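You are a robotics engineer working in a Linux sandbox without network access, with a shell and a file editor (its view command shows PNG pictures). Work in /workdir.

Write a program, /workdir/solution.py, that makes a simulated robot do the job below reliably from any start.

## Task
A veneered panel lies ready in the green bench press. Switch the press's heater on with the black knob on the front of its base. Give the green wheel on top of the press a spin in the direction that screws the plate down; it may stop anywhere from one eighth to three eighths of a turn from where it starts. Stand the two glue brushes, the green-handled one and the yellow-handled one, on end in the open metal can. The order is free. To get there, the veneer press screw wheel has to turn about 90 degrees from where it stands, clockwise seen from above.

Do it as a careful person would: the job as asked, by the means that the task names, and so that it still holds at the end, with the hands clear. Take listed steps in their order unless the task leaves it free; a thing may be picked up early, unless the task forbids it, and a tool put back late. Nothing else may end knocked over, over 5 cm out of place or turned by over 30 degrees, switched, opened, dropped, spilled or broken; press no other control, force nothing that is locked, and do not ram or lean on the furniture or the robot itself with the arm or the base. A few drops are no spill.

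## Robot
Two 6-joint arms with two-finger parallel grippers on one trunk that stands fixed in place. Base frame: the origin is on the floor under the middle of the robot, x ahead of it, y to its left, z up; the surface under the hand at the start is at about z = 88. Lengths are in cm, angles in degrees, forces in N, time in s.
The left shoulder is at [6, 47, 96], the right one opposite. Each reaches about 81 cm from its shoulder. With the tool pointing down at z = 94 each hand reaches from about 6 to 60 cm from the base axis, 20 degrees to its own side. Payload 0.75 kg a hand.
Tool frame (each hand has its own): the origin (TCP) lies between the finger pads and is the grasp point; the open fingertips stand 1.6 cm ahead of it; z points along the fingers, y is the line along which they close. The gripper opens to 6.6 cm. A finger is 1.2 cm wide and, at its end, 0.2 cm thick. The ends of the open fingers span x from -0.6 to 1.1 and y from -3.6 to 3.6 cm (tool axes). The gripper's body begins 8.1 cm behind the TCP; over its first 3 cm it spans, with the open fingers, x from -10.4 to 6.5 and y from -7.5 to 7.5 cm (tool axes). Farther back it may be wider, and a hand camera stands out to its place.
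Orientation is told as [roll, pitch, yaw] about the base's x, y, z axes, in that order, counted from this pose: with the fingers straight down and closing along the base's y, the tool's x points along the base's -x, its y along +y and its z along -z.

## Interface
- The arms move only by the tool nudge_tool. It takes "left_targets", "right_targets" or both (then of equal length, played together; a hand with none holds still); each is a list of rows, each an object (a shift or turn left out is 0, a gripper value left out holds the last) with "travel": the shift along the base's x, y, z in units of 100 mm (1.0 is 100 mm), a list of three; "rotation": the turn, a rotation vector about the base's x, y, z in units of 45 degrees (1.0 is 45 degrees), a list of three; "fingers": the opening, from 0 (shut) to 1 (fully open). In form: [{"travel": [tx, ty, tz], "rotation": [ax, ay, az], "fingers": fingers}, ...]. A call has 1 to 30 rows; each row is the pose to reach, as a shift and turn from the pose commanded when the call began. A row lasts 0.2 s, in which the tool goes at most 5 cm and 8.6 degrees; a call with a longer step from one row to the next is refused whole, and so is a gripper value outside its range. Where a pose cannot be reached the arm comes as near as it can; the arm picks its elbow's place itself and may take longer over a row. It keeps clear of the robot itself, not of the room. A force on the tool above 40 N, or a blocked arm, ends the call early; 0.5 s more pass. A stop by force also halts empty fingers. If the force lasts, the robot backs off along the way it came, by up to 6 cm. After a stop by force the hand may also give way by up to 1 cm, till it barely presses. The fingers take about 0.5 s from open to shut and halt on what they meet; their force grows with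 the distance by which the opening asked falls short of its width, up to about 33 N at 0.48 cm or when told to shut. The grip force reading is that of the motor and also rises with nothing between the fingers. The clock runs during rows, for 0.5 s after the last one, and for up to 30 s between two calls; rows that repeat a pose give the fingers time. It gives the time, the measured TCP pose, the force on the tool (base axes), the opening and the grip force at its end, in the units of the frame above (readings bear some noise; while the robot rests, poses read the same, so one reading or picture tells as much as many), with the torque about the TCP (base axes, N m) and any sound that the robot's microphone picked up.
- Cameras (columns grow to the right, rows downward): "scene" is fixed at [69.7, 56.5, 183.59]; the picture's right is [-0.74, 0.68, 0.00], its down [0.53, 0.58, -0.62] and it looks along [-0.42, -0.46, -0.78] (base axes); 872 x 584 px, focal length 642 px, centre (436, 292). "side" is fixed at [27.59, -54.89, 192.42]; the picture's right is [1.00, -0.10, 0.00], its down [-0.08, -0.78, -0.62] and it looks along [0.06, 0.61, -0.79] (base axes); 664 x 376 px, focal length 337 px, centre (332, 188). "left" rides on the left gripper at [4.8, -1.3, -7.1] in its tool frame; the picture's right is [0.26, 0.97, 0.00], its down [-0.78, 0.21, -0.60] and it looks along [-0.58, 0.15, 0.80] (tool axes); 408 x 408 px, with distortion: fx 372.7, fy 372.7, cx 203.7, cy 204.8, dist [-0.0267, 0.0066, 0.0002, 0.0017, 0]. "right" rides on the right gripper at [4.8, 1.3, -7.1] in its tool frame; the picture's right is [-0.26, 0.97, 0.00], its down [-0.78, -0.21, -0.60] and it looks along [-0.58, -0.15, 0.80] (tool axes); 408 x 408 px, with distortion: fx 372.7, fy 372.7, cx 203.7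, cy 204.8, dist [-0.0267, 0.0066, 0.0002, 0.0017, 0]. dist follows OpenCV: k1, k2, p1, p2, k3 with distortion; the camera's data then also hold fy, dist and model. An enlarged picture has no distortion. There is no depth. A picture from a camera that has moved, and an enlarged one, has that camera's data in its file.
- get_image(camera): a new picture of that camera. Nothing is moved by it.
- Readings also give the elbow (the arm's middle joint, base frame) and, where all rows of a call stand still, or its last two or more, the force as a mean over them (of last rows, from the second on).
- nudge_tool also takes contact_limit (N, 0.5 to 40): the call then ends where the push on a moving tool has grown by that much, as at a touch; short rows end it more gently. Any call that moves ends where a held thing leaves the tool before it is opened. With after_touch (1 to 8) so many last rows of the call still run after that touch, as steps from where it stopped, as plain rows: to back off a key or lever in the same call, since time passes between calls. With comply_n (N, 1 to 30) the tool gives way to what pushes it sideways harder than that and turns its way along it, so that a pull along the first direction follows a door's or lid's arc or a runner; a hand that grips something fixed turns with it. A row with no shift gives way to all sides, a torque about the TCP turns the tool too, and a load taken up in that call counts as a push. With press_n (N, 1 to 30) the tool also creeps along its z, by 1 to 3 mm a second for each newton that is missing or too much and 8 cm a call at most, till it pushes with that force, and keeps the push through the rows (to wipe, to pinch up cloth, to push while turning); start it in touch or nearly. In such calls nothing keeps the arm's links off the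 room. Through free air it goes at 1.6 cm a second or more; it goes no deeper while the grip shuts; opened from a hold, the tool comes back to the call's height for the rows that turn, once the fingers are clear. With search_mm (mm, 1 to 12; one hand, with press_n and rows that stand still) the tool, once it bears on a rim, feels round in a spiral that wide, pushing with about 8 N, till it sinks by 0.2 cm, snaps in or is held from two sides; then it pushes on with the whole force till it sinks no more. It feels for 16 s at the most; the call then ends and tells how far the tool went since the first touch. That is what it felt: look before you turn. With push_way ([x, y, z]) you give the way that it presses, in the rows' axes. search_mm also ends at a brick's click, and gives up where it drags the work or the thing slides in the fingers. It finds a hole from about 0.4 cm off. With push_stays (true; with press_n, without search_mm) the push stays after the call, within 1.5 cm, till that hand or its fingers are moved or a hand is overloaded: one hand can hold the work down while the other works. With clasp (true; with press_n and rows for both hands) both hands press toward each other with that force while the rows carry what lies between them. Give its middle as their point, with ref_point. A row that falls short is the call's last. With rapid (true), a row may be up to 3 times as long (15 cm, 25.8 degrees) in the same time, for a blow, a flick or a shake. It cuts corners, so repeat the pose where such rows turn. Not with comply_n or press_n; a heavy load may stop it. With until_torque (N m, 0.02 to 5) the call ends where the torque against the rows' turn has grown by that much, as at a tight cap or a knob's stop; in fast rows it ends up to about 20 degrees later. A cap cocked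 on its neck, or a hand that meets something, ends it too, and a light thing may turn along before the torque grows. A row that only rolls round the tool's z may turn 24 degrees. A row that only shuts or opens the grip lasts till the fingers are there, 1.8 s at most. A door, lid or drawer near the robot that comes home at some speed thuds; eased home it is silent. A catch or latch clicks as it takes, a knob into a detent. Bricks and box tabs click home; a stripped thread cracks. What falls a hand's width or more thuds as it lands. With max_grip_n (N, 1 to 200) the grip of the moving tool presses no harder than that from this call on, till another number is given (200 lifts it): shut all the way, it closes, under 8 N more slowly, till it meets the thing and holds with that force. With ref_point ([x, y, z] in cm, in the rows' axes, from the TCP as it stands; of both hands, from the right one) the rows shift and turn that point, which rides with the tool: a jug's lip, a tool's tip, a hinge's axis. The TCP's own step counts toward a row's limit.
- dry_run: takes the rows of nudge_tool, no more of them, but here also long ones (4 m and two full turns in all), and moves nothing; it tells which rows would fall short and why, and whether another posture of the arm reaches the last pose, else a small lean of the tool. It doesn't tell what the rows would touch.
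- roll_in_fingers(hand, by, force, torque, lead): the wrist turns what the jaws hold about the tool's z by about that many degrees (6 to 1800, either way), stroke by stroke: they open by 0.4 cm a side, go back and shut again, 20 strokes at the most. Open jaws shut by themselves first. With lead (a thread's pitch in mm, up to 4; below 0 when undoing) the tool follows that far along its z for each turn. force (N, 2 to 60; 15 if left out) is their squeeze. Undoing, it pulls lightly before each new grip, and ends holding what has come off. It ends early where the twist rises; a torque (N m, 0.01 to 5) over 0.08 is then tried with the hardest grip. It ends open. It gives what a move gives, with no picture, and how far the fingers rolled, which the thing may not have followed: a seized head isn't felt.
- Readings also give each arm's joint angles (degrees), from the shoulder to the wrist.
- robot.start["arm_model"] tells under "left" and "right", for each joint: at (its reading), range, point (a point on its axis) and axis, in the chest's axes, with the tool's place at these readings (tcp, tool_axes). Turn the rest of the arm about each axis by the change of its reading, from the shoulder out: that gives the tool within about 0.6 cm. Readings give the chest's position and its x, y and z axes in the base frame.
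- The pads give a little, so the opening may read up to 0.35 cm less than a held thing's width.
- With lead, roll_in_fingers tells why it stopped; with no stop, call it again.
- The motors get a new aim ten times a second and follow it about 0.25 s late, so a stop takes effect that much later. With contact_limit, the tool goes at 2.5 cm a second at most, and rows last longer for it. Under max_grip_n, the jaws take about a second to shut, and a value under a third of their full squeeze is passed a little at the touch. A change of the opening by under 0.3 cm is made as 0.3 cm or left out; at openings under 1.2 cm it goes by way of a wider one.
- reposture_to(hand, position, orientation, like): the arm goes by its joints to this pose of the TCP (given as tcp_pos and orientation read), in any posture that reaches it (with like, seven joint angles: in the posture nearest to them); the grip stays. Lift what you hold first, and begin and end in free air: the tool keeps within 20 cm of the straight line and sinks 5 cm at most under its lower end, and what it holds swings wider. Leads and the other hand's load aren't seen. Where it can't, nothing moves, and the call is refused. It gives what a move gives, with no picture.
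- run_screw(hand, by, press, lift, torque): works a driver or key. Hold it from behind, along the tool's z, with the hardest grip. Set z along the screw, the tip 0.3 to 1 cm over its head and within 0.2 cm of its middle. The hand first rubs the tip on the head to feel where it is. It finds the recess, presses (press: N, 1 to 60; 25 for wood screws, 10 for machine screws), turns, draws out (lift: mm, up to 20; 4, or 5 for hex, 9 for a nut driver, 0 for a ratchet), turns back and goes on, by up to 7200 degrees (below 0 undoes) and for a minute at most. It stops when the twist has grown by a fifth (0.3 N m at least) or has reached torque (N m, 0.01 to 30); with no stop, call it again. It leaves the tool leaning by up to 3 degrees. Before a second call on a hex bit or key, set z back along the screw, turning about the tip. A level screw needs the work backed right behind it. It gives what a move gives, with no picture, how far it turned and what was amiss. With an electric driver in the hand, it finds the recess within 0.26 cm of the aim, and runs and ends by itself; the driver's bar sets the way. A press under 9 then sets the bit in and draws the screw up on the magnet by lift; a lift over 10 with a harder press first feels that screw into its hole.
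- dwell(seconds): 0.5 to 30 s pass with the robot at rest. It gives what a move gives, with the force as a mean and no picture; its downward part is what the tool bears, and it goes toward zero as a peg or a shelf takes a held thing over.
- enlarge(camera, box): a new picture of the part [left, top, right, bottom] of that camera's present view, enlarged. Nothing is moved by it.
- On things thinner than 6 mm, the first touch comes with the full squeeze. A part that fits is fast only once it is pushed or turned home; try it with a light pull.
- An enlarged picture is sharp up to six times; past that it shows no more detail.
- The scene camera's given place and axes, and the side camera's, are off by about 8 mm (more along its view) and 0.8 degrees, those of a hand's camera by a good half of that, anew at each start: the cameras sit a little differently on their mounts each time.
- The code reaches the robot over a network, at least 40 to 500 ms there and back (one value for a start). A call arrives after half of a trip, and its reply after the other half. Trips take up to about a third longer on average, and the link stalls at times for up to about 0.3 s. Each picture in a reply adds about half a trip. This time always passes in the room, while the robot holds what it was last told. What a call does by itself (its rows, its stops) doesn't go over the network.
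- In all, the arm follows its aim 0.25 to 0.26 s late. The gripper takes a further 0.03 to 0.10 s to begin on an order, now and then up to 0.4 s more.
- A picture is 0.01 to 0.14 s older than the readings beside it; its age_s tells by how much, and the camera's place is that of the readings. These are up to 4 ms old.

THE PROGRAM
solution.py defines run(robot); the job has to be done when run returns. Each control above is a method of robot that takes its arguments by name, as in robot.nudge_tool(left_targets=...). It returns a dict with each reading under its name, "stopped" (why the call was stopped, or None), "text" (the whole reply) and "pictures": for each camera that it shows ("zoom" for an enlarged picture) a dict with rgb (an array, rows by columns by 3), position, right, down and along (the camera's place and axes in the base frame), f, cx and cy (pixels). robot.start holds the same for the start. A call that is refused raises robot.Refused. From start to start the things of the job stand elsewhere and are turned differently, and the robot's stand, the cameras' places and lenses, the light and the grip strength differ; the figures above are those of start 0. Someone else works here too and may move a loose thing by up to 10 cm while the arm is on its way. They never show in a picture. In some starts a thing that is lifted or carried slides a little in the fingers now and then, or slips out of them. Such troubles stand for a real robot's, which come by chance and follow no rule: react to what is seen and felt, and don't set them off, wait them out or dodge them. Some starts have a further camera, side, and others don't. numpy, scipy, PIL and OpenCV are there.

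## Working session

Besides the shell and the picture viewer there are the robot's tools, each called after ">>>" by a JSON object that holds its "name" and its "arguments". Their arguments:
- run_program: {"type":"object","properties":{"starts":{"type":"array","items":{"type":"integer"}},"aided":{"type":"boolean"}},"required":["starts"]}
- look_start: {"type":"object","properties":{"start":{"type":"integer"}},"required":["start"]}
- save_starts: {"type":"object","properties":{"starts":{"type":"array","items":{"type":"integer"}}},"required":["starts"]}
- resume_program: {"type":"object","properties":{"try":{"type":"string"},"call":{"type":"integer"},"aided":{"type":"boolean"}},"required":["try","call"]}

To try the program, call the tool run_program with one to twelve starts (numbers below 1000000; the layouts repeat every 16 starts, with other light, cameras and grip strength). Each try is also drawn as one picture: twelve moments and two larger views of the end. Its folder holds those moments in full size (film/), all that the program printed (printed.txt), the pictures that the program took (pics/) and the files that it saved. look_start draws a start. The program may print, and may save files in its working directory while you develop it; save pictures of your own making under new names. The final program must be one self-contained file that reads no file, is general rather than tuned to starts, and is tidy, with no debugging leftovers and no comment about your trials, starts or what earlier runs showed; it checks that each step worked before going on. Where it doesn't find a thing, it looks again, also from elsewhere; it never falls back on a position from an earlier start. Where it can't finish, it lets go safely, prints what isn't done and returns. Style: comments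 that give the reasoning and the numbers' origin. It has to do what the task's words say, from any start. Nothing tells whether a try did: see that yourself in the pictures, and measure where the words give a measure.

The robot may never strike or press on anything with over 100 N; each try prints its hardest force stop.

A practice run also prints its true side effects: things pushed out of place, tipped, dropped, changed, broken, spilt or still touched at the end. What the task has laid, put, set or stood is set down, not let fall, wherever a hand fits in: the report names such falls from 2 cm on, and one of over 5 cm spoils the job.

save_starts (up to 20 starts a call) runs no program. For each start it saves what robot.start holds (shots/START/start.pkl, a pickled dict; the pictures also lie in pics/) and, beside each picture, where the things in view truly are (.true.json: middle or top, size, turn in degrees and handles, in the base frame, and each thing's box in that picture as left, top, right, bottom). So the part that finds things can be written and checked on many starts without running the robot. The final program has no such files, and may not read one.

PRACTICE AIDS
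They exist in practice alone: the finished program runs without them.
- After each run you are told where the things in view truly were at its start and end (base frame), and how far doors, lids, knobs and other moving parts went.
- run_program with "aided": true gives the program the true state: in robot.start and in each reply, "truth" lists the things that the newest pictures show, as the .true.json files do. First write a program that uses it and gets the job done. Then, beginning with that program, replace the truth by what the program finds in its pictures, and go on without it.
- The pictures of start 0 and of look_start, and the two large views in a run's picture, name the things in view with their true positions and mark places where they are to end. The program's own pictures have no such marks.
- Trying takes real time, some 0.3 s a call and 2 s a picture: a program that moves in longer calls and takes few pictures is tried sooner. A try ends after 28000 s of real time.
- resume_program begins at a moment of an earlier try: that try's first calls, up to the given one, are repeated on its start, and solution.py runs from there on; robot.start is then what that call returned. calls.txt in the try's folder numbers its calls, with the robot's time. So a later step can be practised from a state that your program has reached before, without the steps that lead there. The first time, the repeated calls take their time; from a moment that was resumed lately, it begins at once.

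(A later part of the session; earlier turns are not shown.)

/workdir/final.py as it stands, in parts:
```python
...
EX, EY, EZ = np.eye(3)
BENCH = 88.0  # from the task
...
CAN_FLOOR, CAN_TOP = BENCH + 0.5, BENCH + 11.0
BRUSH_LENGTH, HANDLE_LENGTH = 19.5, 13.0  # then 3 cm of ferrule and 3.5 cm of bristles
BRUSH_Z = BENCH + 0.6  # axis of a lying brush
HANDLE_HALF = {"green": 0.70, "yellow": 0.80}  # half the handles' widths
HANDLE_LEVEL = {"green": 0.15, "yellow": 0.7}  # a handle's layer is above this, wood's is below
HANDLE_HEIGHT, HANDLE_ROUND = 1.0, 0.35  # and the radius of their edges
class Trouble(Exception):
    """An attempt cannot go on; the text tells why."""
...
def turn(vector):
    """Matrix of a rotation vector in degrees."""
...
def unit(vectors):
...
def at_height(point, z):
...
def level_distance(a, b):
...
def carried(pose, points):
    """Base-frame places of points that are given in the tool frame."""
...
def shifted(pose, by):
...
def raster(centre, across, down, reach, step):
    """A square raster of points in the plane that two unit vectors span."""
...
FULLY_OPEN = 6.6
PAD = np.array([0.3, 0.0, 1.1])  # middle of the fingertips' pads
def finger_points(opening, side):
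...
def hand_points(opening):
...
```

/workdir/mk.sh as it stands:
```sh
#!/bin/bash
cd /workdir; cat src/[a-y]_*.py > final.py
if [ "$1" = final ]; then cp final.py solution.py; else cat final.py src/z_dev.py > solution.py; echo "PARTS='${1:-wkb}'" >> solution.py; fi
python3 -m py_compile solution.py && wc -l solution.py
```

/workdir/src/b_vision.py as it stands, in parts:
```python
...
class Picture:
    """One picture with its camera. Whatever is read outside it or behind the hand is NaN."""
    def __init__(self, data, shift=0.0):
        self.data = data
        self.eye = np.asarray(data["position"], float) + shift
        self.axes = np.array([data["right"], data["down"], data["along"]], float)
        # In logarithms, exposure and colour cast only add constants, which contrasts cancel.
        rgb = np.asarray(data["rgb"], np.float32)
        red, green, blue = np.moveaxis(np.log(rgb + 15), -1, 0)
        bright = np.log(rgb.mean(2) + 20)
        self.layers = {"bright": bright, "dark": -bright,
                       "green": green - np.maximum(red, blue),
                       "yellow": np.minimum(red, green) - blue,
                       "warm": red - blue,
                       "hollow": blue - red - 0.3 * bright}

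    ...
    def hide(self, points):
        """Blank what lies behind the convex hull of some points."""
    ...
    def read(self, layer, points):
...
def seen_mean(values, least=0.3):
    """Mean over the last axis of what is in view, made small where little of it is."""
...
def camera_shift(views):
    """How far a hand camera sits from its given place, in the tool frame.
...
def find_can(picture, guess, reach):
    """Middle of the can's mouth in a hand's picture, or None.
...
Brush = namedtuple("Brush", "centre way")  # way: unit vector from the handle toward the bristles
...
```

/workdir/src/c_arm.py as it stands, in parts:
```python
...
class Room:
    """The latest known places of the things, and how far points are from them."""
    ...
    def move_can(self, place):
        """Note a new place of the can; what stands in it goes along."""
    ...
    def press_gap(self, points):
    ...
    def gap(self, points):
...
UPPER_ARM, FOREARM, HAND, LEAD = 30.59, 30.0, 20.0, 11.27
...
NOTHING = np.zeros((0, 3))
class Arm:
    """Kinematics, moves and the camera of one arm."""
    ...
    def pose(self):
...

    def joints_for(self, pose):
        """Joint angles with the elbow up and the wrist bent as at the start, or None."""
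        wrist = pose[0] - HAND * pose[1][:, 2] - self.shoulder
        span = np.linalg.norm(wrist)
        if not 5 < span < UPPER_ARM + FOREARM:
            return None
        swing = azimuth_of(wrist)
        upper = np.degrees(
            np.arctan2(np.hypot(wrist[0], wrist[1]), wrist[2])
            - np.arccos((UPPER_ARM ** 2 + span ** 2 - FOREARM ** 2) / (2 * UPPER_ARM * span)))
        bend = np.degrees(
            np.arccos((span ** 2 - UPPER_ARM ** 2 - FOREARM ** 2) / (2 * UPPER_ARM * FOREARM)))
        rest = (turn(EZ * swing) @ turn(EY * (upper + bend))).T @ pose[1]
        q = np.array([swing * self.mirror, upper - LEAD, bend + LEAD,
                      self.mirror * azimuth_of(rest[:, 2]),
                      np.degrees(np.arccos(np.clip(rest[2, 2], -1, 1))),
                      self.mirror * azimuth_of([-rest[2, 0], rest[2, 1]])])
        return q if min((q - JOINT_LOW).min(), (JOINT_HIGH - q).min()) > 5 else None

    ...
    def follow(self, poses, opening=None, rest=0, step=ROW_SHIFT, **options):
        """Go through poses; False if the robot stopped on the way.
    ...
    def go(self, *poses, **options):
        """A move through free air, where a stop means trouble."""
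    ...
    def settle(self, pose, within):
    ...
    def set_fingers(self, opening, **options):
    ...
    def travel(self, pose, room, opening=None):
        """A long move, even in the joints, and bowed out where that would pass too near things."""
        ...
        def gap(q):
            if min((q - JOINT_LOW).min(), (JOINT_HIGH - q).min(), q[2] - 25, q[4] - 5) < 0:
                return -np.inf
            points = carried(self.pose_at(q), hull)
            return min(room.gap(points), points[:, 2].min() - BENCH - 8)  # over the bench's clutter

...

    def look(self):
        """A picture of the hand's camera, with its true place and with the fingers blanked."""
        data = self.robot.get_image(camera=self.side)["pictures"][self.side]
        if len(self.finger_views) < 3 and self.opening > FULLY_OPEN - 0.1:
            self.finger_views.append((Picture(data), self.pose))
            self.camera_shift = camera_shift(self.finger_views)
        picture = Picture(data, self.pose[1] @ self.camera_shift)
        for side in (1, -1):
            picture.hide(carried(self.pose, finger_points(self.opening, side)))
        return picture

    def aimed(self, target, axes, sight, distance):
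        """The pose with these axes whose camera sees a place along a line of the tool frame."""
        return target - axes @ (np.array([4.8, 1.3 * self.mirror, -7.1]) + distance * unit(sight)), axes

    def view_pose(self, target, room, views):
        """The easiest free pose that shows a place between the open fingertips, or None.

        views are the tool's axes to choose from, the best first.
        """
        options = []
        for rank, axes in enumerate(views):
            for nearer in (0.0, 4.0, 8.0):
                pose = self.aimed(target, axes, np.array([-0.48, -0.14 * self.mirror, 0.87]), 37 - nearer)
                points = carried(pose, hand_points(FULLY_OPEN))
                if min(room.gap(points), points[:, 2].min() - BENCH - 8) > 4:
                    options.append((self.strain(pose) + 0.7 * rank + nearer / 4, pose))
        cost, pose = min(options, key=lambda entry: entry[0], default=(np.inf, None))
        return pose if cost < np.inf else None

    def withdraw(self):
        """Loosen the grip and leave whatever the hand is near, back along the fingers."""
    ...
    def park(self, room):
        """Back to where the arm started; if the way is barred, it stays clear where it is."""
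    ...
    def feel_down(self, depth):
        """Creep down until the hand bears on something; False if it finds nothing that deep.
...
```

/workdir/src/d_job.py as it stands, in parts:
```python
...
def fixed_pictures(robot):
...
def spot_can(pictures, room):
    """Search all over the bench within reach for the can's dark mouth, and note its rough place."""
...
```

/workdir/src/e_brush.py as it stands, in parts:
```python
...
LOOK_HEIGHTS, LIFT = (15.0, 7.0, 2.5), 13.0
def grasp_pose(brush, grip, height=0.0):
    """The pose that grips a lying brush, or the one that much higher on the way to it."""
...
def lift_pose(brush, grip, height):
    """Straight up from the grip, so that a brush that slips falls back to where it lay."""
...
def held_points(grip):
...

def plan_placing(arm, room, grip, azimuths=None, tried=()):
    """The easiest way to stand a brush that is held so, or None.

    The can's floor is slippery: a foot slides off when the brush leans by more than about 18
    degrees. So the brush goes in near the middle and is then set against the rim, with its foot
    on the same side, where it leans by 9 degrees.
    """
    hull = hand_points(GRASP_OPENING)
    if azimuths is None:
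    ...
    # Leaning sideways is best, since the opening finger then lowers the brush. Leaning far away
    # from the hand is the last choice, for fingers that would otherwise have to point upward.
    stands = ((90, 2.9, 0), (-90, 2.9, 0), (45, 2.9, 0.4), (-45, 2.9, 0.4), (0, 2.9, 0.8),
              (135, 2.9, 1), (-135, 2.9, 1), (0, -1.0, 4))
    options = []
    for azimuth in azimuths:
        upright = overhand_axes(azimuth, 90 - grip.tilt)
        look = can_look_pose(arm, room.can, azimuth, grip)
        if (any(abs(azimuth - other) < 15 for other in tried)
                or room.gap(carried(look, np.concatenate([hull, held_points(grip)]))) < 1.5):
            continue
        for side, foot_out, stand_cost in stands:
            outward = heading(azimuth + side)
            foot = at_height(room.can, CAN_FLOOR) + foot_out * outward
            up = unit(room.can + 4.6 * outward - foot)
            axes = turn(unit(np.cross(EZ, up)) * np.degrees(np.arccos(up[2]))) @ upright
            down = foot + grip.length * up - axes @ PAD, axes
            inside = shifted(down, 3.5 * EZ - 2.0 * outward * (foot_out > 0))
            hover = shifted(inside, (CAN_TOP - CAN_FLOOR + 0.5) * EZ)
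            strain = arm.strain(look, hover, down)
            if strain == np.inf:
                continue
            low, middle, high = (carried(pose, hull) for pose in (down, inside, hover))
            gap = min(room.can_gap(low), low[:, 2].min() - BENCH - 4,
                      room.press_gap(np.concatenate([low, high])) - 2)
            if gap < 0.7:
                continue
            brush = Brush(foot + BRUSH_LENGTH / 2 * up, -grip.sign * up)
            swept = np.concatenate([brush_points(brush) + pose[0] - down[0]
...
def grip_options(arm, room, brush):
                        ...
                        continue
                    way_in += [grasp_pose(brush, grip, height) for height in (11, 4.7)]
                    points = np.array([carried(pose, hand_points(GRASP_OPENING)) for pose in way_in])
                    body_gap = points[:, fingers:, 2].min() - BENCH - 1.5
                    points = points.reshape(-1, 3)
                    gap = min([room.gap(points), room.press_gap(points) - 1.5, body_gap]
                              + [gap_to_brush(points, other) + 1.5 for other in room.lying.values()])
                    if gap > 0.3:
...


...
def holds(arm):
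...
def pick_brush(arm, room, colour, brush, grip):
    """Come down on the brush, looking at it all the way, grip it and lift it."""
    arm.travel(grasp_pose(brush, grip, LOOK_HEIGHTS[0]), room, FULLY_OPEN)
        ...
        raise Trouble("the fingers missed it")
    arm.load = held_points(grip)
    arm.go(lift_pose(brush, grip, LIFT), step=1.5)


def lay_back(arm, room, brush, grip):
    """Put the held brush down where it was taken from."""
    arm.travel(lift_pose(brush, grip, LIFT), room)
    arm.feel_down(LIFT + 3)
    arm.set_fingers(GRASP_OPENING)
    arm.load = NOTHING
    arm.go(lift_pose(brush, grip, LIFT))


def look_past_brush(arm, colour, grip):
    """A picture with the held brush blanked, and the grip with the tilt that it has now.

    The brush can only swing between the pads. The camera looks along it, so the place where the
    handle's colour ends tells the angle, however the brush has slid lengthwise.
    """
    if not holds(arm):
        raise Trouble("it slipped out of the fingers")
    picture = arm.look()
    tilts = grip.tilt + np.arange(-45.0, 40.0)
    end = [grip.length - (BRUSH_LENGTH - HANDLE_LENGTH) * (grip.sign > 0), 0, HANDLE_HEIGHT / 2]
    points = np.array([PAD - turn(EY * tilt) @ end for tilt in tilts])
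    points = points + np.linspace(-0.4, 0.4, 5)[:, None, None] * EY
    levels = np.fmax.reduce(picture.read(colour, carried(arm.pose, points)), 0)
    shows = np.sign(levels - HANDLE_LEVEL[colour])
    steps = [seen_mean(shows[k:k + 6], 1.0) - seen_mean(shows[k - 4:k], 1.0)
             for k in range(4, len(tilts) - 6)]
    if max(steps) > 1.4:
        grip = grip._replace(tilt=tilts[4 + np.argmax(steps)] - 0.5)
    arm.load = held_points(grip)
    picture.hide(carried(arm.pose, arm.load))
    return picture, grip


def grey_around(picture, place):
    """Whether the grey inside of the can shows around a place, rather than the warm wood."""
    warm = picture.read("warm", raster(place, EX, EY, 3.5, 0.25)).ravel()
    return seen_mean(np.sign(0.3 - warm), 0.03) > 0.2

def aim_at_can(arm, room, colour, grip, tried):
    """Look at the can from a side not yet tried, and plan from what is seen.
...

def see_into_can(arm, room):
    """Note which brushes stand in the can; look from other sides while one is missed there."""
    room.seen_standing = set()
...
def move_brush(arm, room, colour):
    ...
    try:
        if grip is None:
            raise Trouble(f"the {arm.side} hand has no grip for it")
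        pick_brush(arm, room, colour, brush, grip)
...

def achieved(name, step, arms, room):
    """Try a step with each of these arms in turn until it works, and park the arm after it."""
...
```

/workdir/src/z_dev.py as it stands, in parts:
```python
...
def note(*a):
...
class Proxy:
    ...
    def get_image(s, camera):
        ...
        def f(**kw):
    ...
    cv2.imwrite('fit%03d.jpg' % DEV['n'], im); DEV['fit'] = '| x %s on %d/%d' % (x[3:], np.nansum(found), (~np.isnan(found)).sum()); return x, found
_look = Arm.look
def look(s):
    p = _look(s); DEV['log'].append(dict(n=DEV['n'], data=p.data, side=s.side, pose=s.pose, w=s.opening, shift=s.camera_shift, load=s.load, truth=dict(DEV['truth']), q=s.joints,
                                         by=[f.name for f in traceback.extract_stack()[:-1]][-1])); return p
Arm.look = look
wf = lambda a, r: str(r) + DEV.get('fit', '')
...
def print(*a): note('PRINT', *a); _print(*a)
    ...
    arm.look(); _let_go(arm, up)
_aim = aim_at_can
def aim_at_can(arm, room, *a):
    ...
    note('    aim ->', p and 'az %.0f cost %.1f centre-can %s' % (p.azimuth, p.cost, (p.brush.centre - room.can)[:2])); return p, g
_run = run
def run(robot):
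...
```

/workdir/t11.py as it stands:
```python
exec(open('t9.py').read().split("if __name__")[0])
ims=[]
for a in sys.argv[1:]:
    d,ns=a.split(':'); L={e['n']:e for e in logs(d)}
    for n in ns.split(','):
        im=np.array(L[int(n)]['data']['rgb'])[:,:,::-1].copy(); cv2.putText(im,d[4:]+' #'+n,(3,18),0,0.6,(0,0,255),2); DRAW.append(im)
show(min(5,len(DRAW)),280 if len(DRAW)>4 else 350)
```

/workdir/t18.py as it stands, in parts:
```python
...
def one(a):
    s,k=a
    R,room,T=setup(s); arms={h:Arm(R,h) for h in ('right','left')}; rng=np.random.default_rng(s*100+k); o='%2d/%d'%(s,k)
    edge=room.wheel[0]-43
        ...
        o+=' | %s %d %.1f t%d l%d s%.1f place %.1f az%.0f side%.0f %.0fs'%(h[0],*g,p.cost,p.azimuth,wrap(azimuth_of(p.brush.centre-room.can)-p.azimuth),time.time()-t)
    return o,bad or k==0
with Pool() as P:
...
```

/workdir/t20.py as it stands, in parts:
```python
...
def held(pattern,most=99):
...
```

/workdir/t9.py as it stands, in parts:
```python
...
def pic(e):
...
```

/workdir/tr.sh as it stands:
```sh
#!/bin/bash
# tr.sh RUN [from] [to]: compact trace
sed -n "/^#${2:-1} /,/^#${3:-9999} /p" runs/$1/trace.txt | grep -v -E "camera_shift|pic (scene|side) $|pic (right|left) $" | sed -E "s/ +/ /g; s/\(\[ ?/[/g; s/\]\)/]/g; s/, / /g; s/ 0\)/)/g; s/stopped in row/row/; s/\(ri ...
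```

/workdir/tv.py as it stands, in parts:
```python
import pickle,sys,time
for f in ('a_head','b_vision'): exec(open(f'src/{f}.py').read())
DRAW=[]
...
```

```bash
cd /workdir && W=150 ./tr.sh 017_start12 693 760 | grep -v -E "pointed|feel_down|spot_brush"; python3 t11.py 017_start12:709,722,737,741 >/dev/null 2>&1;  ls runs/017_start12/fit7[0-5]*
```

```text
#693 lay_back r t1298 n4 p [ 26.51 -19.8 101.81] F [ 1 -1 -10] w 4.99 q [ 66 -14 118 -26 60 59] 
PRINT Trouble in standing the yellow brush in the can: it cannot be brought into the can
#694 set_fingers r t1300 n3 p [ 26.5 -19.78 101.9 ] F [ 1 1 -8] w 4.99 q [ 66 -14 118 -26 61 59] max_grip_n=200 
#695 withdraw r t1302 n7 p [ 23.01 -20.25 110.89] F [ 2 0 -9] w 4.99 q [ 73 -19 105 -25 80 58] 
#696 travel r t1304 n7 p [ 19.73 -25.38 114.51] F [ -7 -8 -13] w 6.58 q [ 57 -18 92 1 105 9] 
#697 pic right [('g' [39.2 -4.8 98.1] 122.0 77 19.3) ('b' [39.4 -9.3 93.5] 178.0 0 11.0) ('h' [28.5 -18.4 88.6] -170.0 0 1.2)]
 find_can -> [38.68 -9.18 98.82]| x [0.55 2.57] on 68/72
 fit_brush yellow -> [27.26 -18.28 89.1 ] [0.98 0.18 -0.05])| x [ 2.34 -2.98 0.03] on 42/44
 plan_grip -> Grip(sign=1 length=14.5 tilt=30 lean=0 slope=(1.1035540501027943))
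#698 travel r t1309 n9 p [ 8.78 -21.58 105.29] F [-2 10 6] w 6.58 q [106 -20 117 -30 88 98] 
 fit_brush yellow -> [24.88 -19.84 89.86] [0.99 0.16 -0.03])| x [ 1.3 -1.79 0.01] on 36/38
#700 pick_brush r t1311 n5 p [ 14.85 -21.59 98.54] F [-2 1 8] w 4.99 q [ 92 -20 130 -32 68 96] 
 fit_brush yellow -> [26.02 -19.59 89.35] [0.99 0.15 -0.07])| x [-0.73 -2.21 -0.02] on 38/38
#702 pick_brush r t1314 n5 p [ 21.13 -20.3 93.26] F [-2 3 7] w 4.99 q [ 78 -10 133 -36 52 91] 
 fit_brush yellow -> [27.81 -19.12 88.58] [0.99 0.14 -0.06])| x [-0.57 0.79 -0.03] on 37/37
#704 settle r t1316 n4 p [ 22.78 -20.09 91.59] F [-4 -7 2] w 4.99 q [ 75 -7 133 -38 49 90] 
#705 settle r t1317 n2 p [ 22.86 -19.89 91.83] F [ -2 -11 -4] w 4.99 q [ 75 -7 132 -38 49 90] 
 fit_brush yellow -> None| x [ 0.35 3.12 -0.01] on 31/44
#710 pick_brush r t1329 n14 p [ 9.44 -22.04 103.95] F [ 1 0 -9] w 4.99 q [105 -20 120 -30 87 101] 
PRINT Trouble in standing the yellow brush in the can: it does not lie where it was seen
#711 set_fingers r t1330 n3 p [ 9.4 -22.04 104.03] F [ 2 0 -8] w 4.99 q [106 -20 120 -30 87 101] max_grip_n=200 
#712 withdraw r t1332 n7 p [ 5.37 -22.5 113.3 ] F [ 6 -8 -11] w 4.99 q [114 -19 101 -30 106 100] 
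#713 travel r t1336 n13 p [ 30.21 -46.65 115.42] F [ 0 1 -10] w 6.58 q [ 1 -18 91 0 109 1] 
#714 travel l t1341 n19 p [ 16.79 0.57 107.63] F [-2 15 -5] w 6.60 q [78 10 76 -2 74 6] 
 find_can -> [ 42.94 -12.61 97.22]| x [-3.69 3.31] on 15/47
 fit_brush yellow -> None| x [ 1.86 0.24 -0.01] on 35/44
#716 travel l t1343 n1 p [ 18.52 0.13 107.62] F [-4 16 -8] w 6.60 q [76 12 74 -2 74 6] 
 find_can -> [39.91 -9.74 99.28]| x [ 2.1 -0.92] on 18/18
 fit_brush yellow -> [28.93 -18.15 88.84] [0.99 0.11 -0.02])| x [ 2.46 -1.4 -0. ] on 41/44
 plan_grip -> Grip(sign=1 length=14.5 tilt=20 lean=-28 slope=(0.8595254494944288))
#718 travel l t1347 n13 p [ 12.79 -12.44 102.95] F [ 0 15 -2] w 6.60 q [ 91 34 51 -26 72 106] 
 fit_brush yellow -> [28.52 -18.75 89.28] [0.99 0.14 0. ])| x [ 0.04 0.21 -0.02] on 38/44
#720 pick_brush l t1350 n5 p [ 19.16 -16.1 96.27] F [-3 26 -3] w 4.99 q [ 85 46 43 -23 66 102] 
 fit_brush yellow -> [29.09 -18.75 88.59] [0.99 0.12 -0.04])| x [-0.95 -2.77 -0.03] on 40/44
#722 pick_brush l t1352 n4 p [ 23.92 -17.63 92.07] F [-6 29 -1] w 4.99 q [ 80 53 39 -21 61 98] 
 fit_brush yellow -> [29.85 -18.67 87.95] [0.99 0.12 -0.07])| x [-0.09 -1.31 -0.02] on 37/37
#724 settle l t1354 n3 p [ 24.9 -17.83 90.88] F [-6 28 0] w 4.99 q [ 79 55 36 -21 61 97] 
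 fit_brush yellow -> [29.02 -18.81 88.07] [0.99 0.15 0.04])| x [ 1.82 6.39 -0.02] on 33/37
#729 set_fingers l t1364 n3 p [ 24.89 -18.26 87.51] F [-1 2 4] w 2.58 q [ 79 56 41 -22 54 100] 
#731 set_fingers l t1368 n3 p [ 24.95 -18.09 85.23] F [-4 19 3] w 0.60 q [ 79 58 43 -23 52 100] 
#732 set_fingers l t1370 n3 p [ 24.73 -18.06 85.23] F [-4 22 -1] w 4.96 q [ 79 58 43 -23 52 100] 
#733 pick_brush l t1372 n5 p [ 23.87 -13.23 97.4 ] F [ 1 -4 -7] w 4.96 q [ 80 41 50 -22 65 99] 
PRINT Trouble in standing the yellow brush in the can: the fingers missed it
#734 set_fingers l t1374 n3 p [ 23.85 -13.23 97.5 ] F [ 3 -8 -4] w 4.96 q [ 80 41 50 -22 65 99] max_grip_n=200 
#735 withdraw l t1376 n7 p [ 20.59 -10.82 106.56] F [ 1 -1 -7] w 4.96 q [ 83 35 43 -22 78 98] 
#736 travel l t1380 n14 p [ 18.39 -0.02 109.01] F [ 5 -20 7] w 6.57 q [75 14 68 2 80 4] 
#737 pic left [('g' [38.9 -6.3 96.1] 122.0 49 15.5) ('b' [39.6 -8.3 93.5] 176.0 0 11.0) ('h' [28.6 -15.7 88.6] -171.0 0 1.2)]
 find_can -> None| x [-3.23 -3.25] on 21/72
 fit_brush yellow -> [29.15 -15.46 88.9 ] [0.99 0.09 -0.03])| x [ 1.39 -1.99 0. ] on 39/44
 plan_grip -> Grip(sign=1 length=14.5 tilt=20 lean=-20 slope=(0.8595254494944288))
#738 travel l t1384 n13 p [ 13.03 -10.79 105.4 ] F [ 1 28 -10] w 6.57 q [ 91 38 38 -24 87 98] 
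 fit_brush yellow -> [30.06 -16.16 88.46] [0.99 0.13 -0.03])| x [-0.44 -1.68 0.01] on 36/44
#740 pick_brush l t1388 n7 p [ 20.91 -14.27 96.23] F [-3 29 -4] w 4.96 q [ 82 49 35 -20 77 95] 
 fit_brush yellow -> [29.19 -15.95 88.77] [0.99 0.11 -0.1 ])| x [-1.31 -4.14 -0.02] on 38/38
#742 pick_brush l t1389 n3 p [ 24.24 -15.33 92.82] F [-4 19 0] w 4.96 q [ 79 53 35 -19 71 92] 
 fit_brush yellow -> [30.09 -15.93 87.88] [0.99 0.12 -0.07])| x [ 0.85 1.76 -0.01] on 37/37
#744 settle l t1391 n3 p [ 25.07 -15.62 90.88] F [-6 32 -3] w 4.96 q [ 79 56 32 -20 71 92] 
 fit_brush yellow -> [29.45 -15.99 88.17] [0.99 0.13 -0. ])| x [ 0.11 3.84 -0.04] on 38/38
#749 set_fingers l t1401 n3 p [ 25.02 -16.09 88.47] F [ 3 -18 10] w 2.73 q [ 79 56 38 -21 64 95] 
#751 set_fingers l t1405 n3 p [ 25. -15.89 88.34] F [-4 19 4] w 1.40 q [ 79 56 38 -21 65 94] 
#752 pick_brush l t1408 n10 p [ 24.1 -11.79 97.66] F [ 0 -3 -9] w 1.40 q [ 79 46 38 -19 79 90] 
#753 travel l t1415 n30 p [ 23.96 -8.02 116.88] F [ 4 -29 13] w 1.40 q [ 84 27 44 -37 77 -112] 
#754 travel l t1417 n4 p [ 23.73 -7.35 118.68] F [ 3 -27 12] w 1.40 q [ 84 23 49 -41 73 -132] 
#755 pic left [('g' [40.2 -2.1 96.1] 103.0 49 15.5) ('b' [40.3 -4.2 93.5] 157.0 0 11.0) ('h' [23.0 -5.9 115.5] -41.0 70 18.7)]
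 look_past_brush yellow -> (20 (12.5))
 find_can -> [ 40.56 -4.4 100.03]| x [ 1.47 -0.59] on 34/35
 aim -> None
#756 travel l t1419 n2 p [ 23.56 -5.58 118.21] F [ 2 -25 9] w 1.40 q [ 87 22 53 -50 77 -118] 
#757 pic left [('g' [40.2 -2.1 96.1] 103.0 49 15.5) ('b' [40.3 -4.2 93.5] 157.0 0 11.0) ('h' [22.9 -4.5 114.8] -27.0 73 19.0)]
 look_past_brush yellow -> ((12.5) (13.0))
 find_can -> [40.62 -4.54 99.78]| x [ 0.48 -2.08] on 53/57
 aim -> az -24 cost 2.8 centre-can [-1.82 -4.07]
#758 lower_into_can l t1422 n6 p [ 38.2 -6.14 118.68] F [ 0 -6 5] w 1.40 q [ 73 24 61 -70 52 -114] 
#759 pic left [('g' [40.2 -2.1 96.1] 103.0 49 15.5) ('b' [40.3 -4.2 93.5] 157.0 0 11.0) ('h' [39.1 -5.1 115.0] -141.0 93 19.6)]
 look_past_brush yellow -> ((13.0) (13.5))
 grey_around -> True
runs/017_start12/fit701.jpg
runs/017_start12/fit703.jpg
runs/017_start12/fit709.jpg
runs/017_start12/fit715.jpg
runs/017_start12/fit717.jpg
runs/017_start12/fit719.jpg
runs/017_start12/fit721.jpg
runs/017_start12/fit723.jpg
runs/017_start12/fit728.jpg
runs/017_start12/fit737.jpg
runs/017_start12/fit739.jpg
runs/017_start12/fit741.jpg
runs/017_start12/fit743.jpg
runs/017_start12/fit748.jpg
runs/017_start12/fit755.jpg
runs/017_start12/fit757.jpg
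```

```bash
cd /workdir && python3 t17.py 017 | grep -v start12; W=150 ./tr.sh 017_start1 24 47 | grep -v -E "pointed|spot_brush|look_past|grey"
```

```text
017_start1 39 let_go glue lean 6 tilt 97 yaw 30.0 c [-1.8  0.2] [88.4, 107.9] w 1.47
017_start1 49 see_into glue lean 38 tilt 131 yaw 57.0 c [-1.6 -1.5] [88.4, 103.9] w 6.58
017_start1 82 let_go glue lean 37 tilt 131 yaw 56.0 c [-1.5 -1.5] [88.4, 104.0] w 1.5
017_start1 82 let_go hide lean 8 tilt 91 yaw -26.0 c [ 4.2 -1.4] [88.4, 107.8] w 1.5
017_start1 92 see_into hide lean 8 tilt 90 yaw -21.0 c [ 4.2 -1.3] [88.4, 107.8] w 6.6
017_start10 113 let_go glue lean 8 tilt 92 yaw -62.0 c [-1.   4.3] [88.4, 107.8] w 1.51
017_start10 124 see_into glue lean 10 tilt 92 yaw -66.0 c [-0.9  4.3] [88.4, 107.7] w 6.61
017_start10 157 let_go glue lean 12 tilt 90 yaw -76.0 c [-0.3  4.4] [88.4, 107.6] w 1.67
017_start10 157 let_go hide lean 8 tilt 90 yaw -3.0 c [-4.2  1.6] [88.4, 107.8] w 1.67
017_start10 167 see_into hide lean 8 tilt 91 yaw -2.0 c [-4.2  1.6] [88.4, 107.8] w 6.59
017_start7 38 let_go glue lean 8 tilt 92 yaw 26.0 c [-3.6 -2.3] [88.4, 107.8] w 1.51
017_start7 48 see_into glue lean 8 tilt 87 yaw 6.0 c [-4.2 -1.6] [88.4, 107.8] w 6.59
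017_start7 80 let_go glue lean 8 tilt 87 yaw 10.0 c [-4.  -1.8] [88.4, 107.8] w 1.51
017_start7 80 let_go hide lean 6 tilt 91 yaw 1.0 c [ 4.5 -0.2] [88.4, 107.9] w 1.51
017_start7 90 see_into glue lean 8 tilt 87 yaw 10.0 c [-4.1 -1.8] [88.4, 107.8] w 6.59
017_start7 90 see_into hide lean 6 tilt 90 yaw 5.0 c [ 4.5 -0.1] [88.4, 107.9] w 6.59
#24 pic right [('g' [40.1 -12.9 113.7] -112.0 69 18.7) ('b' [48.0 0.4 93.5] -1.0 0 11.0) ('h' [52.8 -30.4 88.6] 178.0 0 1.2)]
 find_can -> [49.36 0.25 98.39]| x [-1.8 -3.27] on 51/51
 aim -> az 79 cost 1.3 centre-can [-4.38 0.81]
#25 lower_into_can r t42 n6 p [ 45.82 -0.71 119.13] F [3 1 6] w 1.47 q [ 38 18 70 64 42 101] 
#26 pic right [('g' [47.2 -0.4 115.5] 17.0 93 19.6) ('b' [48.0 0.4 93.5] -1.0 0 11.0) ('h' [52.8 -30.4 88.6] 178.0 0 1.2)]
#27 feel_down r t44 n8 p [ 45.85 -0.66 116.53] F [5 2 6] w 1.47 q [38 18 75 70 40 94] press_n=6 
#28 feel_down r t47 n8 p [ 45.76 -0.64 114.26] F [3 0 7] w 1.47 q [38 18 79 75 38 87] press_n=6 
#29 feel_down r t49 n8 p [ 45.71 -0.69 111.67] F [3 2 5] w 1.47 q [38 19 83 81 37 80] press_n=6 
#30 lower_into_can r t51 n6 p [ 45.96 -0.42 106.37] F [3 1 6] w 1.47 q [38 22 87 88 37 70] 
#31 pic right [('g' [47.7 0.1 103.2] 21.0 94 19.6) ('b' [48.0 0.4 93.5] -1.0 0 11.0) ('h' [52.8 -30.4 88.6] 178.0 0 1.2)]
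#32 lower_into_can r t53 n5 p [ 44.28 0.36 104.01] F [14 10 -2] w 1.47 q [40 22 90 91 35 67] 
#33 settle r t54 n3 p [ 44.08 0.24 105.01] F [ 6 4 -7] w 1.47 q [40 21 90 90 35 69] 
#34 settle r t55 n2 p [ 43.98 0.17 106.25] F [12 12 -1] w 1.47 q [40 20 91 92 35 66] 
#35 feel_down r t58 n8 p [ 43.74 -0.13 105.37] F [5 5 4] w 1.47 q [40 20 93 98 35 59] press_n=6 
#36 feel_down r t60 n8 p [ 43.73 -0.19 103.44] F [2 3 6] w 1.47 q [ 40 21 95 103 36 52] press_n=6 
#37 feel_down r t62 n8 p [ 43.74 -0.24 100.95] F [2 1 5] w 1.47 q [ 40 24 97 108 37 46] press_n=6 
#38 feel_down r t65 n8 p [ 43.7 -0.18 100.77] F [2 2 9] w 1.47 q [ 40 24 98 111 38 43] press_n=6 
 lower_into_can green -> True
#39 pic right [('g' [46.2 0.6 98.1] 30.0 97 19.5) ('b' [48.0 0.4 93.5] -1.0 0 11.0) ('h' [52.8 -30.4 88.6] 178.0 0 1.2)]
#40 let_go r t66 n1 p [ 43.67 -0.2 100.74] F [-1 0 4] w 1.47 q [ 40 24 98 111 38 44] 
#41 set_fingers r t67 n3 p [ 43.53 -0.25 100.45] F [-1 -1 4] w 2.18 q [ 40 24 98 110 38 44] 
#42 set_fingers r t69 n3 p [ 43.54 -0.25 100.38] F [-2 -1 4] w 3.19 q [ 40 24 98 110 38 44] 
#43 set_fingers r t70 n3 p [ 43.52 -0.26 100.32] F [-2 -2 4] w 4.38 q [ 40 24 98 109 38 44] 
#44 set_fingers r t72 n3 p [ 43.56 -0.27 100.29] F [-2 -3 3] w 5.48 q [ 40 24 98 110 38 45] 
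#45 set_fingers r t73 n3 p [ 43.51 -0.29 100.22] F [-2 0 3] w 6.58 q [ 40 24 98 109 38 45] 
#46 let_go r t76 n9 p [42.19 -2.01 99.39] F [11 11 -5] w 6.58 q [ 40 22 104 113 39 41] 
#47 let_go r t78 n8 p [ 40.91 -6.52 110.96] F [ 0 0 -8] w 6.58 q [ 35 6 103 91 40 66] 
```

```bash
cd /workdir && cat > t21.py <<'E'
exec(open('t20.py').read().split("if __name__=='__main__':\n  rows")[0])
import warnings; warnings.simplefilter('ignore')
def swing(p,pose,colour,sign,length,tilt):
    tilts=tilt+np.arange(-70.0,55.0)
    end=[length-6.5*(sign>0),0,0.5]
    P=np.array([PAD-turn(EY*t)@end for t in tilts])+np.linspace(-0.6,0.6,7)[:,None,None]*EY
    shows=(p.read(colour,carried(pose,P))>HANDLE_LEVEL[colour]).sum(0)>=2
    steps=[shows[k:k+12].mean()-shows[k-25:k].mean() for k in range(25,len(tilts)-12)]
    return tilts[25+np.argmax(steps)]-0.5-tilt,max(steps)
last=None
for e in held('01[5-7]_*',10):
    if e['pose'][1][2,2]<-0.75 and e['pose'][0][2]<104 and e['q'][3]<45 and abs(e['pose'][0][2]-101)<2.5 and e['run'].startswith('016') : tag='L'
    else: tag=''
    p=Picture(e['data'],e['pose'][1]@e['shift']); d,s=swing(p,e['pose'],e['colour'],*e['grip'])
    q=pic(e); rgb=np.asarray(e['data']['rgb'],np.float32); q.layers['rb']=rgb[:,:,0]-rgb[:,:,2]+0*q.layers['bright']
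    foot=carried(e['pose'],e['load'][-8:].mean(0)); foot=at_height(foot,min(foot[2],CAN_TOP))
    P=raster(foot,EX,EY,3,0.25); v=q.read('rb',P).ravel(); w=q.read('warm',P).ravel()
    can=e['truth']['boiler can']['centre']
    if e['run']!=last: print('\n'+e['run'],end=' '); last=e['run']
    print('%d%s %+.0f/%.1f %s%.0f/%.2f'%(e['n'],tag,d,s,'IN' if level_distance(foot,can)<5 else 'o',np.nanpercentile(v,35),np.nanpercentile(w,35)),end=' | ')
E
python3 t21.py
```

```text
015_start0 21 +12/1.0 o72/0.39 | 23 +8/1.0 IN-22/-0.11 | 26 +8/1.0 IN-25/-0.12 | 
015_start2 21 +4/1.0 o95/0.50 | 23 -18/1.0 IN14/0.17 | 26 -22/1.0 IN2/0.05 | 49 +2/1.0 o20/0.27 | 51 +2/1.0 IN-1/-0.03 | 54 +2/1.0 IN9/0.19 | 
015_start4 36 +4/1.0 o18/0.42 | 38 +4/1.0 IN-4/-0.02 | 41 +4/1.0 IN2/0.01 | 
016_start0 32L +12/1.0 o62/0.29 | 34 +4/1.0 o70/0.41 | 36 +4/1.0 IN-14/-0.10 | 41 +2/1.0 IN-5/-0.06 | 
016_start4 24L -8/1.0 o-2/-0.03 | 27 -8/1.0 onan/nan | 44L +6/0.9 o59/0.27 | 47 +4/1.0 o25/0.44 | 49 +6/1.0 IN-4/-0.03 | 55 +4/1.0 IN30/0.45 | 87 -2/1.0 o81/0.55 | 89 -2/1.0 o82/0.43 | 93 -2/1.0 o78/0.46 | 97 -2/1.0 o77/0.46 | 
016_start6 24L +2/1.0 o25/0.34 | 26 +2/1.0 o102/0.49 | 28 +2/1.0 IN2/0.01 | 33 +0/1.0 IN1/0.00 | 60L +14/0.8 o65/0.29 | 63 +2/1.0 o98/1.38 | 65 +4/1.0 IN-0/-0.00 | 70 +0/1.0 IN-19/-0.33 | 
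016_start9 35L +12/1.0 o30/0.13 | 37 +2/1.0 o71/0.39 | 39 +2/1.0 IN8/0.17 | 45 -0/1.0 IN11/0.23 | 95L +2/1.0 o13/0.18 | 97 +0/1.0 o8/0.12 | 99 +2/1.0 IN5/0.14 | 104 -2/1.0 IN15/0.27 | 
017_start1 24 -4/1.0 o85/0.47 | 26 -4/1.0 IN4/0.04 | 31 -4/1.0 IN8/0.10 | 69 -2/1.0 o3/0.05 | 71 -2/1.0 IN-0/-0.00 | 76 -2/1.0 IN1/0.01 | 
017_start10 23 +0/1.0 o64/0.37 | 25 +2/1.0 IN-19/-0.14 | 29 +2/1.0 IN-14/-0.12 | 102 +2/1.0 o61/0.35 | 104 +2/1.0 IN-26/-0.15 | 108 +0/1.0 IN-23/-0.15 | 143 +2/1.0 o59/0.34 | 145 +2/1.0 IN-8/-0.09 | 150 +4/1.0 IN5/0.11 | 
017_start12 23 -2/1.0 o75/0.55 | 25 -2/1.0 IN5/0.12 | 30 -2/1.0 IN5/0.05 | 64 +4/1.0 o85/0.51 | 66 +4/1.0 IN10/0.19 | 71 +4/1.0 IN12/0.30 | 74 +4/1.0 o75/0.49 | 76 +4/1.0 IN9/0.17 | 81 +4/1.0 IN13/0.30 | 84 +4/1.0 o77/0.49 | 
017_start7 24 -2/1.0 o74/0.44 | 26 -2/1.0 IN7/0.10 | 30 -2/1.0 IN12/0.24 | 67 +0/1.0 o70/0.47 | 69 +2/1.0 IN2/0.03 | 74 +2/1.0 IN2/0.04 | 
```

```bash
cd /workdir && cat > ed.py <<'E'
def sub(path, old, new):
    s=open(path).read(); assert s.count(old)==1,(path,old[:60],s.count(old)); open(path,'w').write(s.replace(old,new))
def between(path, a, b, new):
    s=open(path).read(); i=s.index(a); j=s.index(b,i) if b else len(s); open(path,'w').write(s[:i]+new+s[j:])
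H,V,A,J,B,Z=('src/%s.py'%n for n in ('a_head','b_vision','c_arm','d_job','e_brush','z_dev'))
E
python3 - <<'E'
exec(open('ed.py').read())
sub(V,'''                       "hollow": blue - red - 0.3 * bright}''','''                       "hollow": blue - red - 0.3 * bright,
                       "wood": rgb[..., 0] - rgb[..., 2]}''')
between(A,'    def look(self):','    def aimed(','''    def snap(self):
        """A picture of the hand's camera, with that camera's true place."""
        data = self.robot.get_image(camera=self.side)["pictures"][self.side]
        if len(self.finger_views) < 3 and self.opening > FULLY_OPEN - 0.1:
            self.finger_views.append((Picture(data), self.pose))
            self.camera_shift = camera_shift(self.finger_views)
        return Picture(data, self.pose[1] @ self.camera_shift)

    def blanked(self, picture):
        """The picture without the fingers and what they hold."""
        for points in (finger_points(self.opening, 1), finger_points(self.opening, -1), self.load):
            if len(points):
                picture.hide(carried(self.pose, points))
        return picture

    def look(self):
        return self.blanked(self.snap())

''')
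sub(A,'''    def joints_for(self, pose):''','''    def forearm(self, q):
        """Points on the underside and the flanks of the forearm, which is about 8 cm thick."""
        upper, fore = np.radians([q[1] + LEAD, q[1] + q[2]])
        axis = (UPPER_ARM * np.array([np.sin(upper), 0, np.cos(upper)])
                + np.linspace(0, FOREARM, 9)[:, None, None] * [np.sin(fore), 0, np.cos(fore)])
        points = axis + 4 * np.array([EY, -EY, [np.cos(fore), 0, -np.sin(fore)]])
        return self.shoulder + points.reshape(-1, 3) @ turn(EZ * q[0] * self.mirror).T

    def forearm_gap(self, room, *poses):
        return room.gap(np.concatenate([self.forearm(self.joints_for(pose)) for pose in poses]))

    def joints_for(self, pose):''')
sub(A,'''            return min(room.gap(points), points[:, 2].min() - BENCH - 8)  # over the bench's clutter''','''            over_clutter = points[:, 2].min() - BENCH - 8
            return min(room.gap(np.concatenate([points, self.forearm(q)])), over_clutter)''')
between(A,'''                pose = self.aimed(target, axes, np.array([-0.48''','''        cost, pose = min(options''','''                pose = self.aimed(target, axes, sight, 37 - nearer)
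                strain, points = self.strain(pose), carried(pose, hand_points(FULLY_OPEN))
                if strain < np.inf and min(room.gap(points), self.forearm_gap(room, pose),
                                           points[:, 2].min() - BENCH - 8) > 4:
                    options.append((strain + 0.7 * rank + nearer / 4, pose))
''')
sub(A,'''        cost, pose = min(options, key=lambda entry: entry[0], default=(np.inf, None))
        return pose if cost < np.inf else None''','''        return min(options, key=lambda entry: entry[0], default=(np.inf, None))[1]''')
sub(A,'''        options = []
        for rank, axes in enumerate(views):''','''        sight = np.array([-0.48, -0.14 * self.mirror, 0.87])
        options = []
        for rank, axes in enumerate(views):''')
sub(B,'''                      room.press_gap(np.concatenate([low, high])) - 2)''','''                      room.press_gap(np.concatenate([low, high])) - 2,
                      arm.forearm_gap(room, look, down))''')
sub(B,'''                    way_in += [grasp_pose(brush, grip, height) for height in (11, 4.7)]
''','''                    arm_gap = arm.forearm_gap(room, *way_in) - 1
                    way_in += [grasp_pose(brush, grip, height) for height in (11, 4.7)]
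''')
sub(B,"room.press_gap(points) - 1.5, body_gap]","room.press_gap(points) - 1.5, body_gap, arm_gap]")
sub(B,'''    """Come down on the brush, looking at it all the way, grip it and lift it."""''','''    """Come down on the brush, looking at it all the way, and lift it. Returns the pose over it."""''')
between(B,'''    arm.load = held_points(grip)
    arm.go(lift_pose(brush, grip, LIFT), step=1.5)''','def aim_at_can(','''    arm.load = held_points(grip)
    over = shifted(arm.pose, LIFT * EZ)
    arm.go(lift_pose(brush, grip, LIFT), step=1.5)
    return over


def unload(arm):
    """Take up what the soft arm would sag by, once the thing that it bears on is let go."""
    arm.follow([shifted(arm.pose, 0.6 * EZ)])


def lay_back(arm, room, over):
    """Put the held brush down where it was taken from."""
    arm.travel(over, room)
    arm.settle(over, 0.5)
    arm.feel_down(LIFT + 3)
    unload(arm)
    arm.set_fingers(3.0)
    arm.load = NOTHING
    arm.go(over)


def look_past_brush(arm, colour, grip):
    """A picture with the held brush blanked, and the grip with the tilt that it has now.

    The brush can only swing between the pads. The camera looks along it, so the place where the
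    handle's colour ends tells the angle, however the brush has slid lengthwise.
    """
    if not holds(arm):
        raise Trouble("it slipped out of the fingers")
    picture = arm.snap()
    tilts = grip.tilt + np.arange(-70.0, 45.0)
    end = [grip.length - (BRUSH_LENGTH - HANDLE_LENGTH) * (grip.sign > 0), 0, HANDLE_HEIGHT / 2]
    points = np.array([PAD - turn(EY * tilt) @ end for tilt in tilts])
    points = points + np.linspace(-0.6, 0.6, 7)[:, None, None] * EY
    shows = (picture.read(colour, carried(arm.pose, points)) > HANDLE_LEVEL[colour]).sum(0) >= 2
    # The stretch without colour has to be long, or a finger's shadow would pass for the end.
    steps = [shows[k:k + 12].mean() - shows[k - 25:k].mean() for k in range(25, len(tilts) - 12)]
    if max(steps) > 0.75:
        grip = grip._replace(tilt=tilts[25 + np.argmax(steps)] - 0.5)
    arm.load = held_points(grip)
    return arm.blanked(picture), grip


def grey_around(picture, place):
    """Whether the inside of the can shows around a place, rather than the bench.

    Red exceeds blue by up to 30 levels in the can, and by 60 or more on the wood.
    """
    wood = picture.read("wood", raster(place, EX, EY, 3.0, 0.25)).ravel()
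    return seen_mean(np.sign(42 - wood), 0.03) > -0.2


''')
between(B,'def aim_at_can(','def see_into_can(','''def lower_into_can(arm, room, colour, grip, placing, sure):
    """Bring the brush's foot to the can's floor; False, and over the can again, if that fails.

    The can may have been moved since the look, so its inside has to show around the foot,
    unless two looks have made sure of its place.
    """
    place, axes = arm.pose
    hover = placing.hover
    arm.go((at_height((place + hover[0]) / 2, max(place[2], hover[0][2]) + 1), axes), hover)
    picture, now = look_past_brush(arm, colour, grip)
    if abs(now.tilt - grip.tilt) > 7 or not (sure or grey_around(picture, room.can)):
        return False
    # By touch past the rim, which is 4 cm under the foot.
    if not arm.feel_down(6.0) and arm.follow([placing.inside], step=1.0):
        picture, _ = look_past_brush(arm, colour, grip)
        if sure or grey_around(picture, at_height(room.can, CAN_FLOOR + 3.5)):
            beside = shifted(placing.down, 3.0 * EZ)
            arm.follow([beside], step=0.5)
            arm.settle(beside, 0.6)
            if arm.feel_down(8.0) and holds(arm):
                return True
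    arm.go((at_height(arm.pose[0], hover[0][2]), hover[1]), step=1.5)
    return False


def let_go(arm, up):
    """Lower the brush onto the rim with the opening finger, then draw back from it."""
    unload(arm)
    place, axes = arm.pose
    for opening in (2.2, 3.2, 4.4, 5.5, FULLY_OPEN):
        arm.set_fingers(opening)
    arm.load = NOTHING
    place = place + 1.2 * axes[:, 1] * (axes[:, 1] @ unit(at_height(up, 0)))
    arm.follow([(place, axes), (place - 2.5 * axes[:, 2], axes)], step=0.5)
    arm.follow([(place - 7 * axes[:, 2] + rise * EZ, axes) for rise in (0, 9)], step=2.0)


def stand_brush(arm, room, colour, grip):
    """Carry the held brush to the can, look at both, and stand it in there."""
    blind, looks = [], 0
    for _ in range(7):
        placing = plan_placing(arm, room, grip, shunned=blind) or plan_placing(arm, room, grip)
        if placing is None:
            raise Trouble("the can is out of reach")
        arm.travel(placing.look, room)
        planned = grip
        picture, grip = look_past_brush(arm, colour, grip)
        can = find_can(picture, room.can, 12)
        if can is None:
            blind.append(placing.azimuth)
            spot_can(fixed_pictures(arm.robot), room)
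            looks = 0
            continue
        moved = level_distance(can, room.can)
        room.move_can(can)
        # Only a look from a posture that suits the can's place and the brush's tilt is exact.
        if moved > 4 or abs(grip.tilt - planned.tilt) > 12:
            looks = 0
            continue
        looks = looks + 1 if moved < 1.5 else 1
        placing = plan_placing(arm, room, grip, [placing.azimuth])
        if placing is not None and lower_into_can(arm, room, colour, grip, placing, looks > 1):
            let_go(arm, -grip.sign * placing.brush.way)
            room.standing[colour] = placing.brush
            return
    raise Trouble("it cannot be brought into the can")


''')
sub(B,"azimuths=None, tried=()","azimuths=None, shunned=()"); sub(B,"for other in tried","for other in shunned")
between(B,'''    try:
        if grip is None:''','''    see_into_can(arm, room)
    if colour not in room.seen_standing:''','''    over = None
    try:
        if grip is None:
            raise Trouble("no grip reaches it")
        over = pick_brush(arm, room, colour, brush, grip)
        stand_brush(arm, room, colour, grip)
    except Trouble:
        room.lying[colour] = brush
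        if len(arm.load):
            arm.set_fingers(0)
            if holds(arm):
                lay_back(arm, room, over or shifted(arm.pose, 2 * EZ))
            else:  # it fell under the hand: onto the bench, or into the can
                room.lying[colour] = Brush(at_height(arm.pose[0], BRUSH_Z), brush.way)
                arm.withdraw()
                see_into_can(arm, room)
        raise
''')
between(B,'def achieved(',None,'''def achieved(name, step, tries, arm, room):
    """Try a step until it works, drawing back after each trouble, and park the arm."""
    done = False
    for _ in range(tries):
        try:
            step(arm, room)
            done = True
            break
        except (Trouble, arm.robot.Refused) as trouble:
            print(f"Trouble in {name}: {trouble}")
            arm.withdraw()
    arm.park(room)
    return done


def run(robot):
    left, right, room = Arm(robot, "left"), Arm(robot, "right"), Room()
    if not achieved("finding the press and the can", spot_things, 1, left, room):
        achieved("finding the press and the can", spot_things, 1, right, room)
    done = {}
    for name, step, tries in (("turning the wheel", turn_wheel, 5),
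                              ("switching the heater on", switch_heater, 3)):
        done[name] = room.wheel is not None and achieved(name, step, tries, left, room)
    # The second round finds nothing to do, unless a brush was in the other's way or came out again.
    names = {colour: f"standing the {colour} brush in the can" for colour in HANDLE_HALF}
    for colour in list(names) * 2:
        if room.can is not None and colour not in room.seen_standing:
            achieved(names[colour], functools.partial(move_brush, colour=colour), 4, right, room)
    done.update({name: colour in room.seen_standing for colour, name in names.items()})
    undone = [name for name in done if not done[name]]
    print("Not done: " + ", ".join(undone) if undone else "The whole job is done.")
''')
between(Z,'_aim = aim_at_can','_run = run','''_lower = lower_into_can
def lower_into_can(arm, room, colour, grip, p, sure):
    note('    aim ->', 'az %.0f cost %.1f centre-can %s sure %s' % (p.azimuth, p.cost, (p.brush.centre - room.can)[:2], sure)); return _lower(arm, room, colour, grip, p, sure)
''')
sub(Z,"_look = Arm.look\n","_look = Arm.snap\n"); sub(Z,"Arm.look = look","Arm.snap = look"); sub(Z,"by=[f.name for f in traceback.extract_stack()[:-1]][-1]","by=[f.name for f in traceback.extract_stack()[:-1] if f.name != 'look'][-1]")
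E
./mk.sh wkb; sed -i "s/arms={h:Arm(R,h) for h in ('right','left')}/arms={h:Arm(R,h) for h in ('right',)}/; s/bad or k==0/bad or (k==0 and s%4==0)/" t18.py; time python3 t18.py
```

```text
1554 solution.py
 0/0 | r -1 14.5 t30 l0 s1.1 place 1.3 az105 side90 1s | r -1 14.5 t20 l0 s0.9 place 1.0 az90 side-90 1s
 4/0 | r 1 14.5 t10 l-10 s0.0 place 0.9 az113 side-45 1s | r 1 16.5 t30 l0 s1.1 place 0.6 az113 side90 1s
 8/0 | r 1 16.5 t30 l10 s1.1 place 0.8 az101 side90 1s | r 1 14.5 t20 l-10 s0.9 place 0.7 az101 side-90 1s
12/0 | r 1 14.5 t20 l-10 s0.9 place 1.3 az108 side-90 1s | r 1 16.5 t30 l0 s1.1 place 0.7 az108 side90 1s
real	1m47.956s
user	3m28.961s
sys	0m2.237s
```

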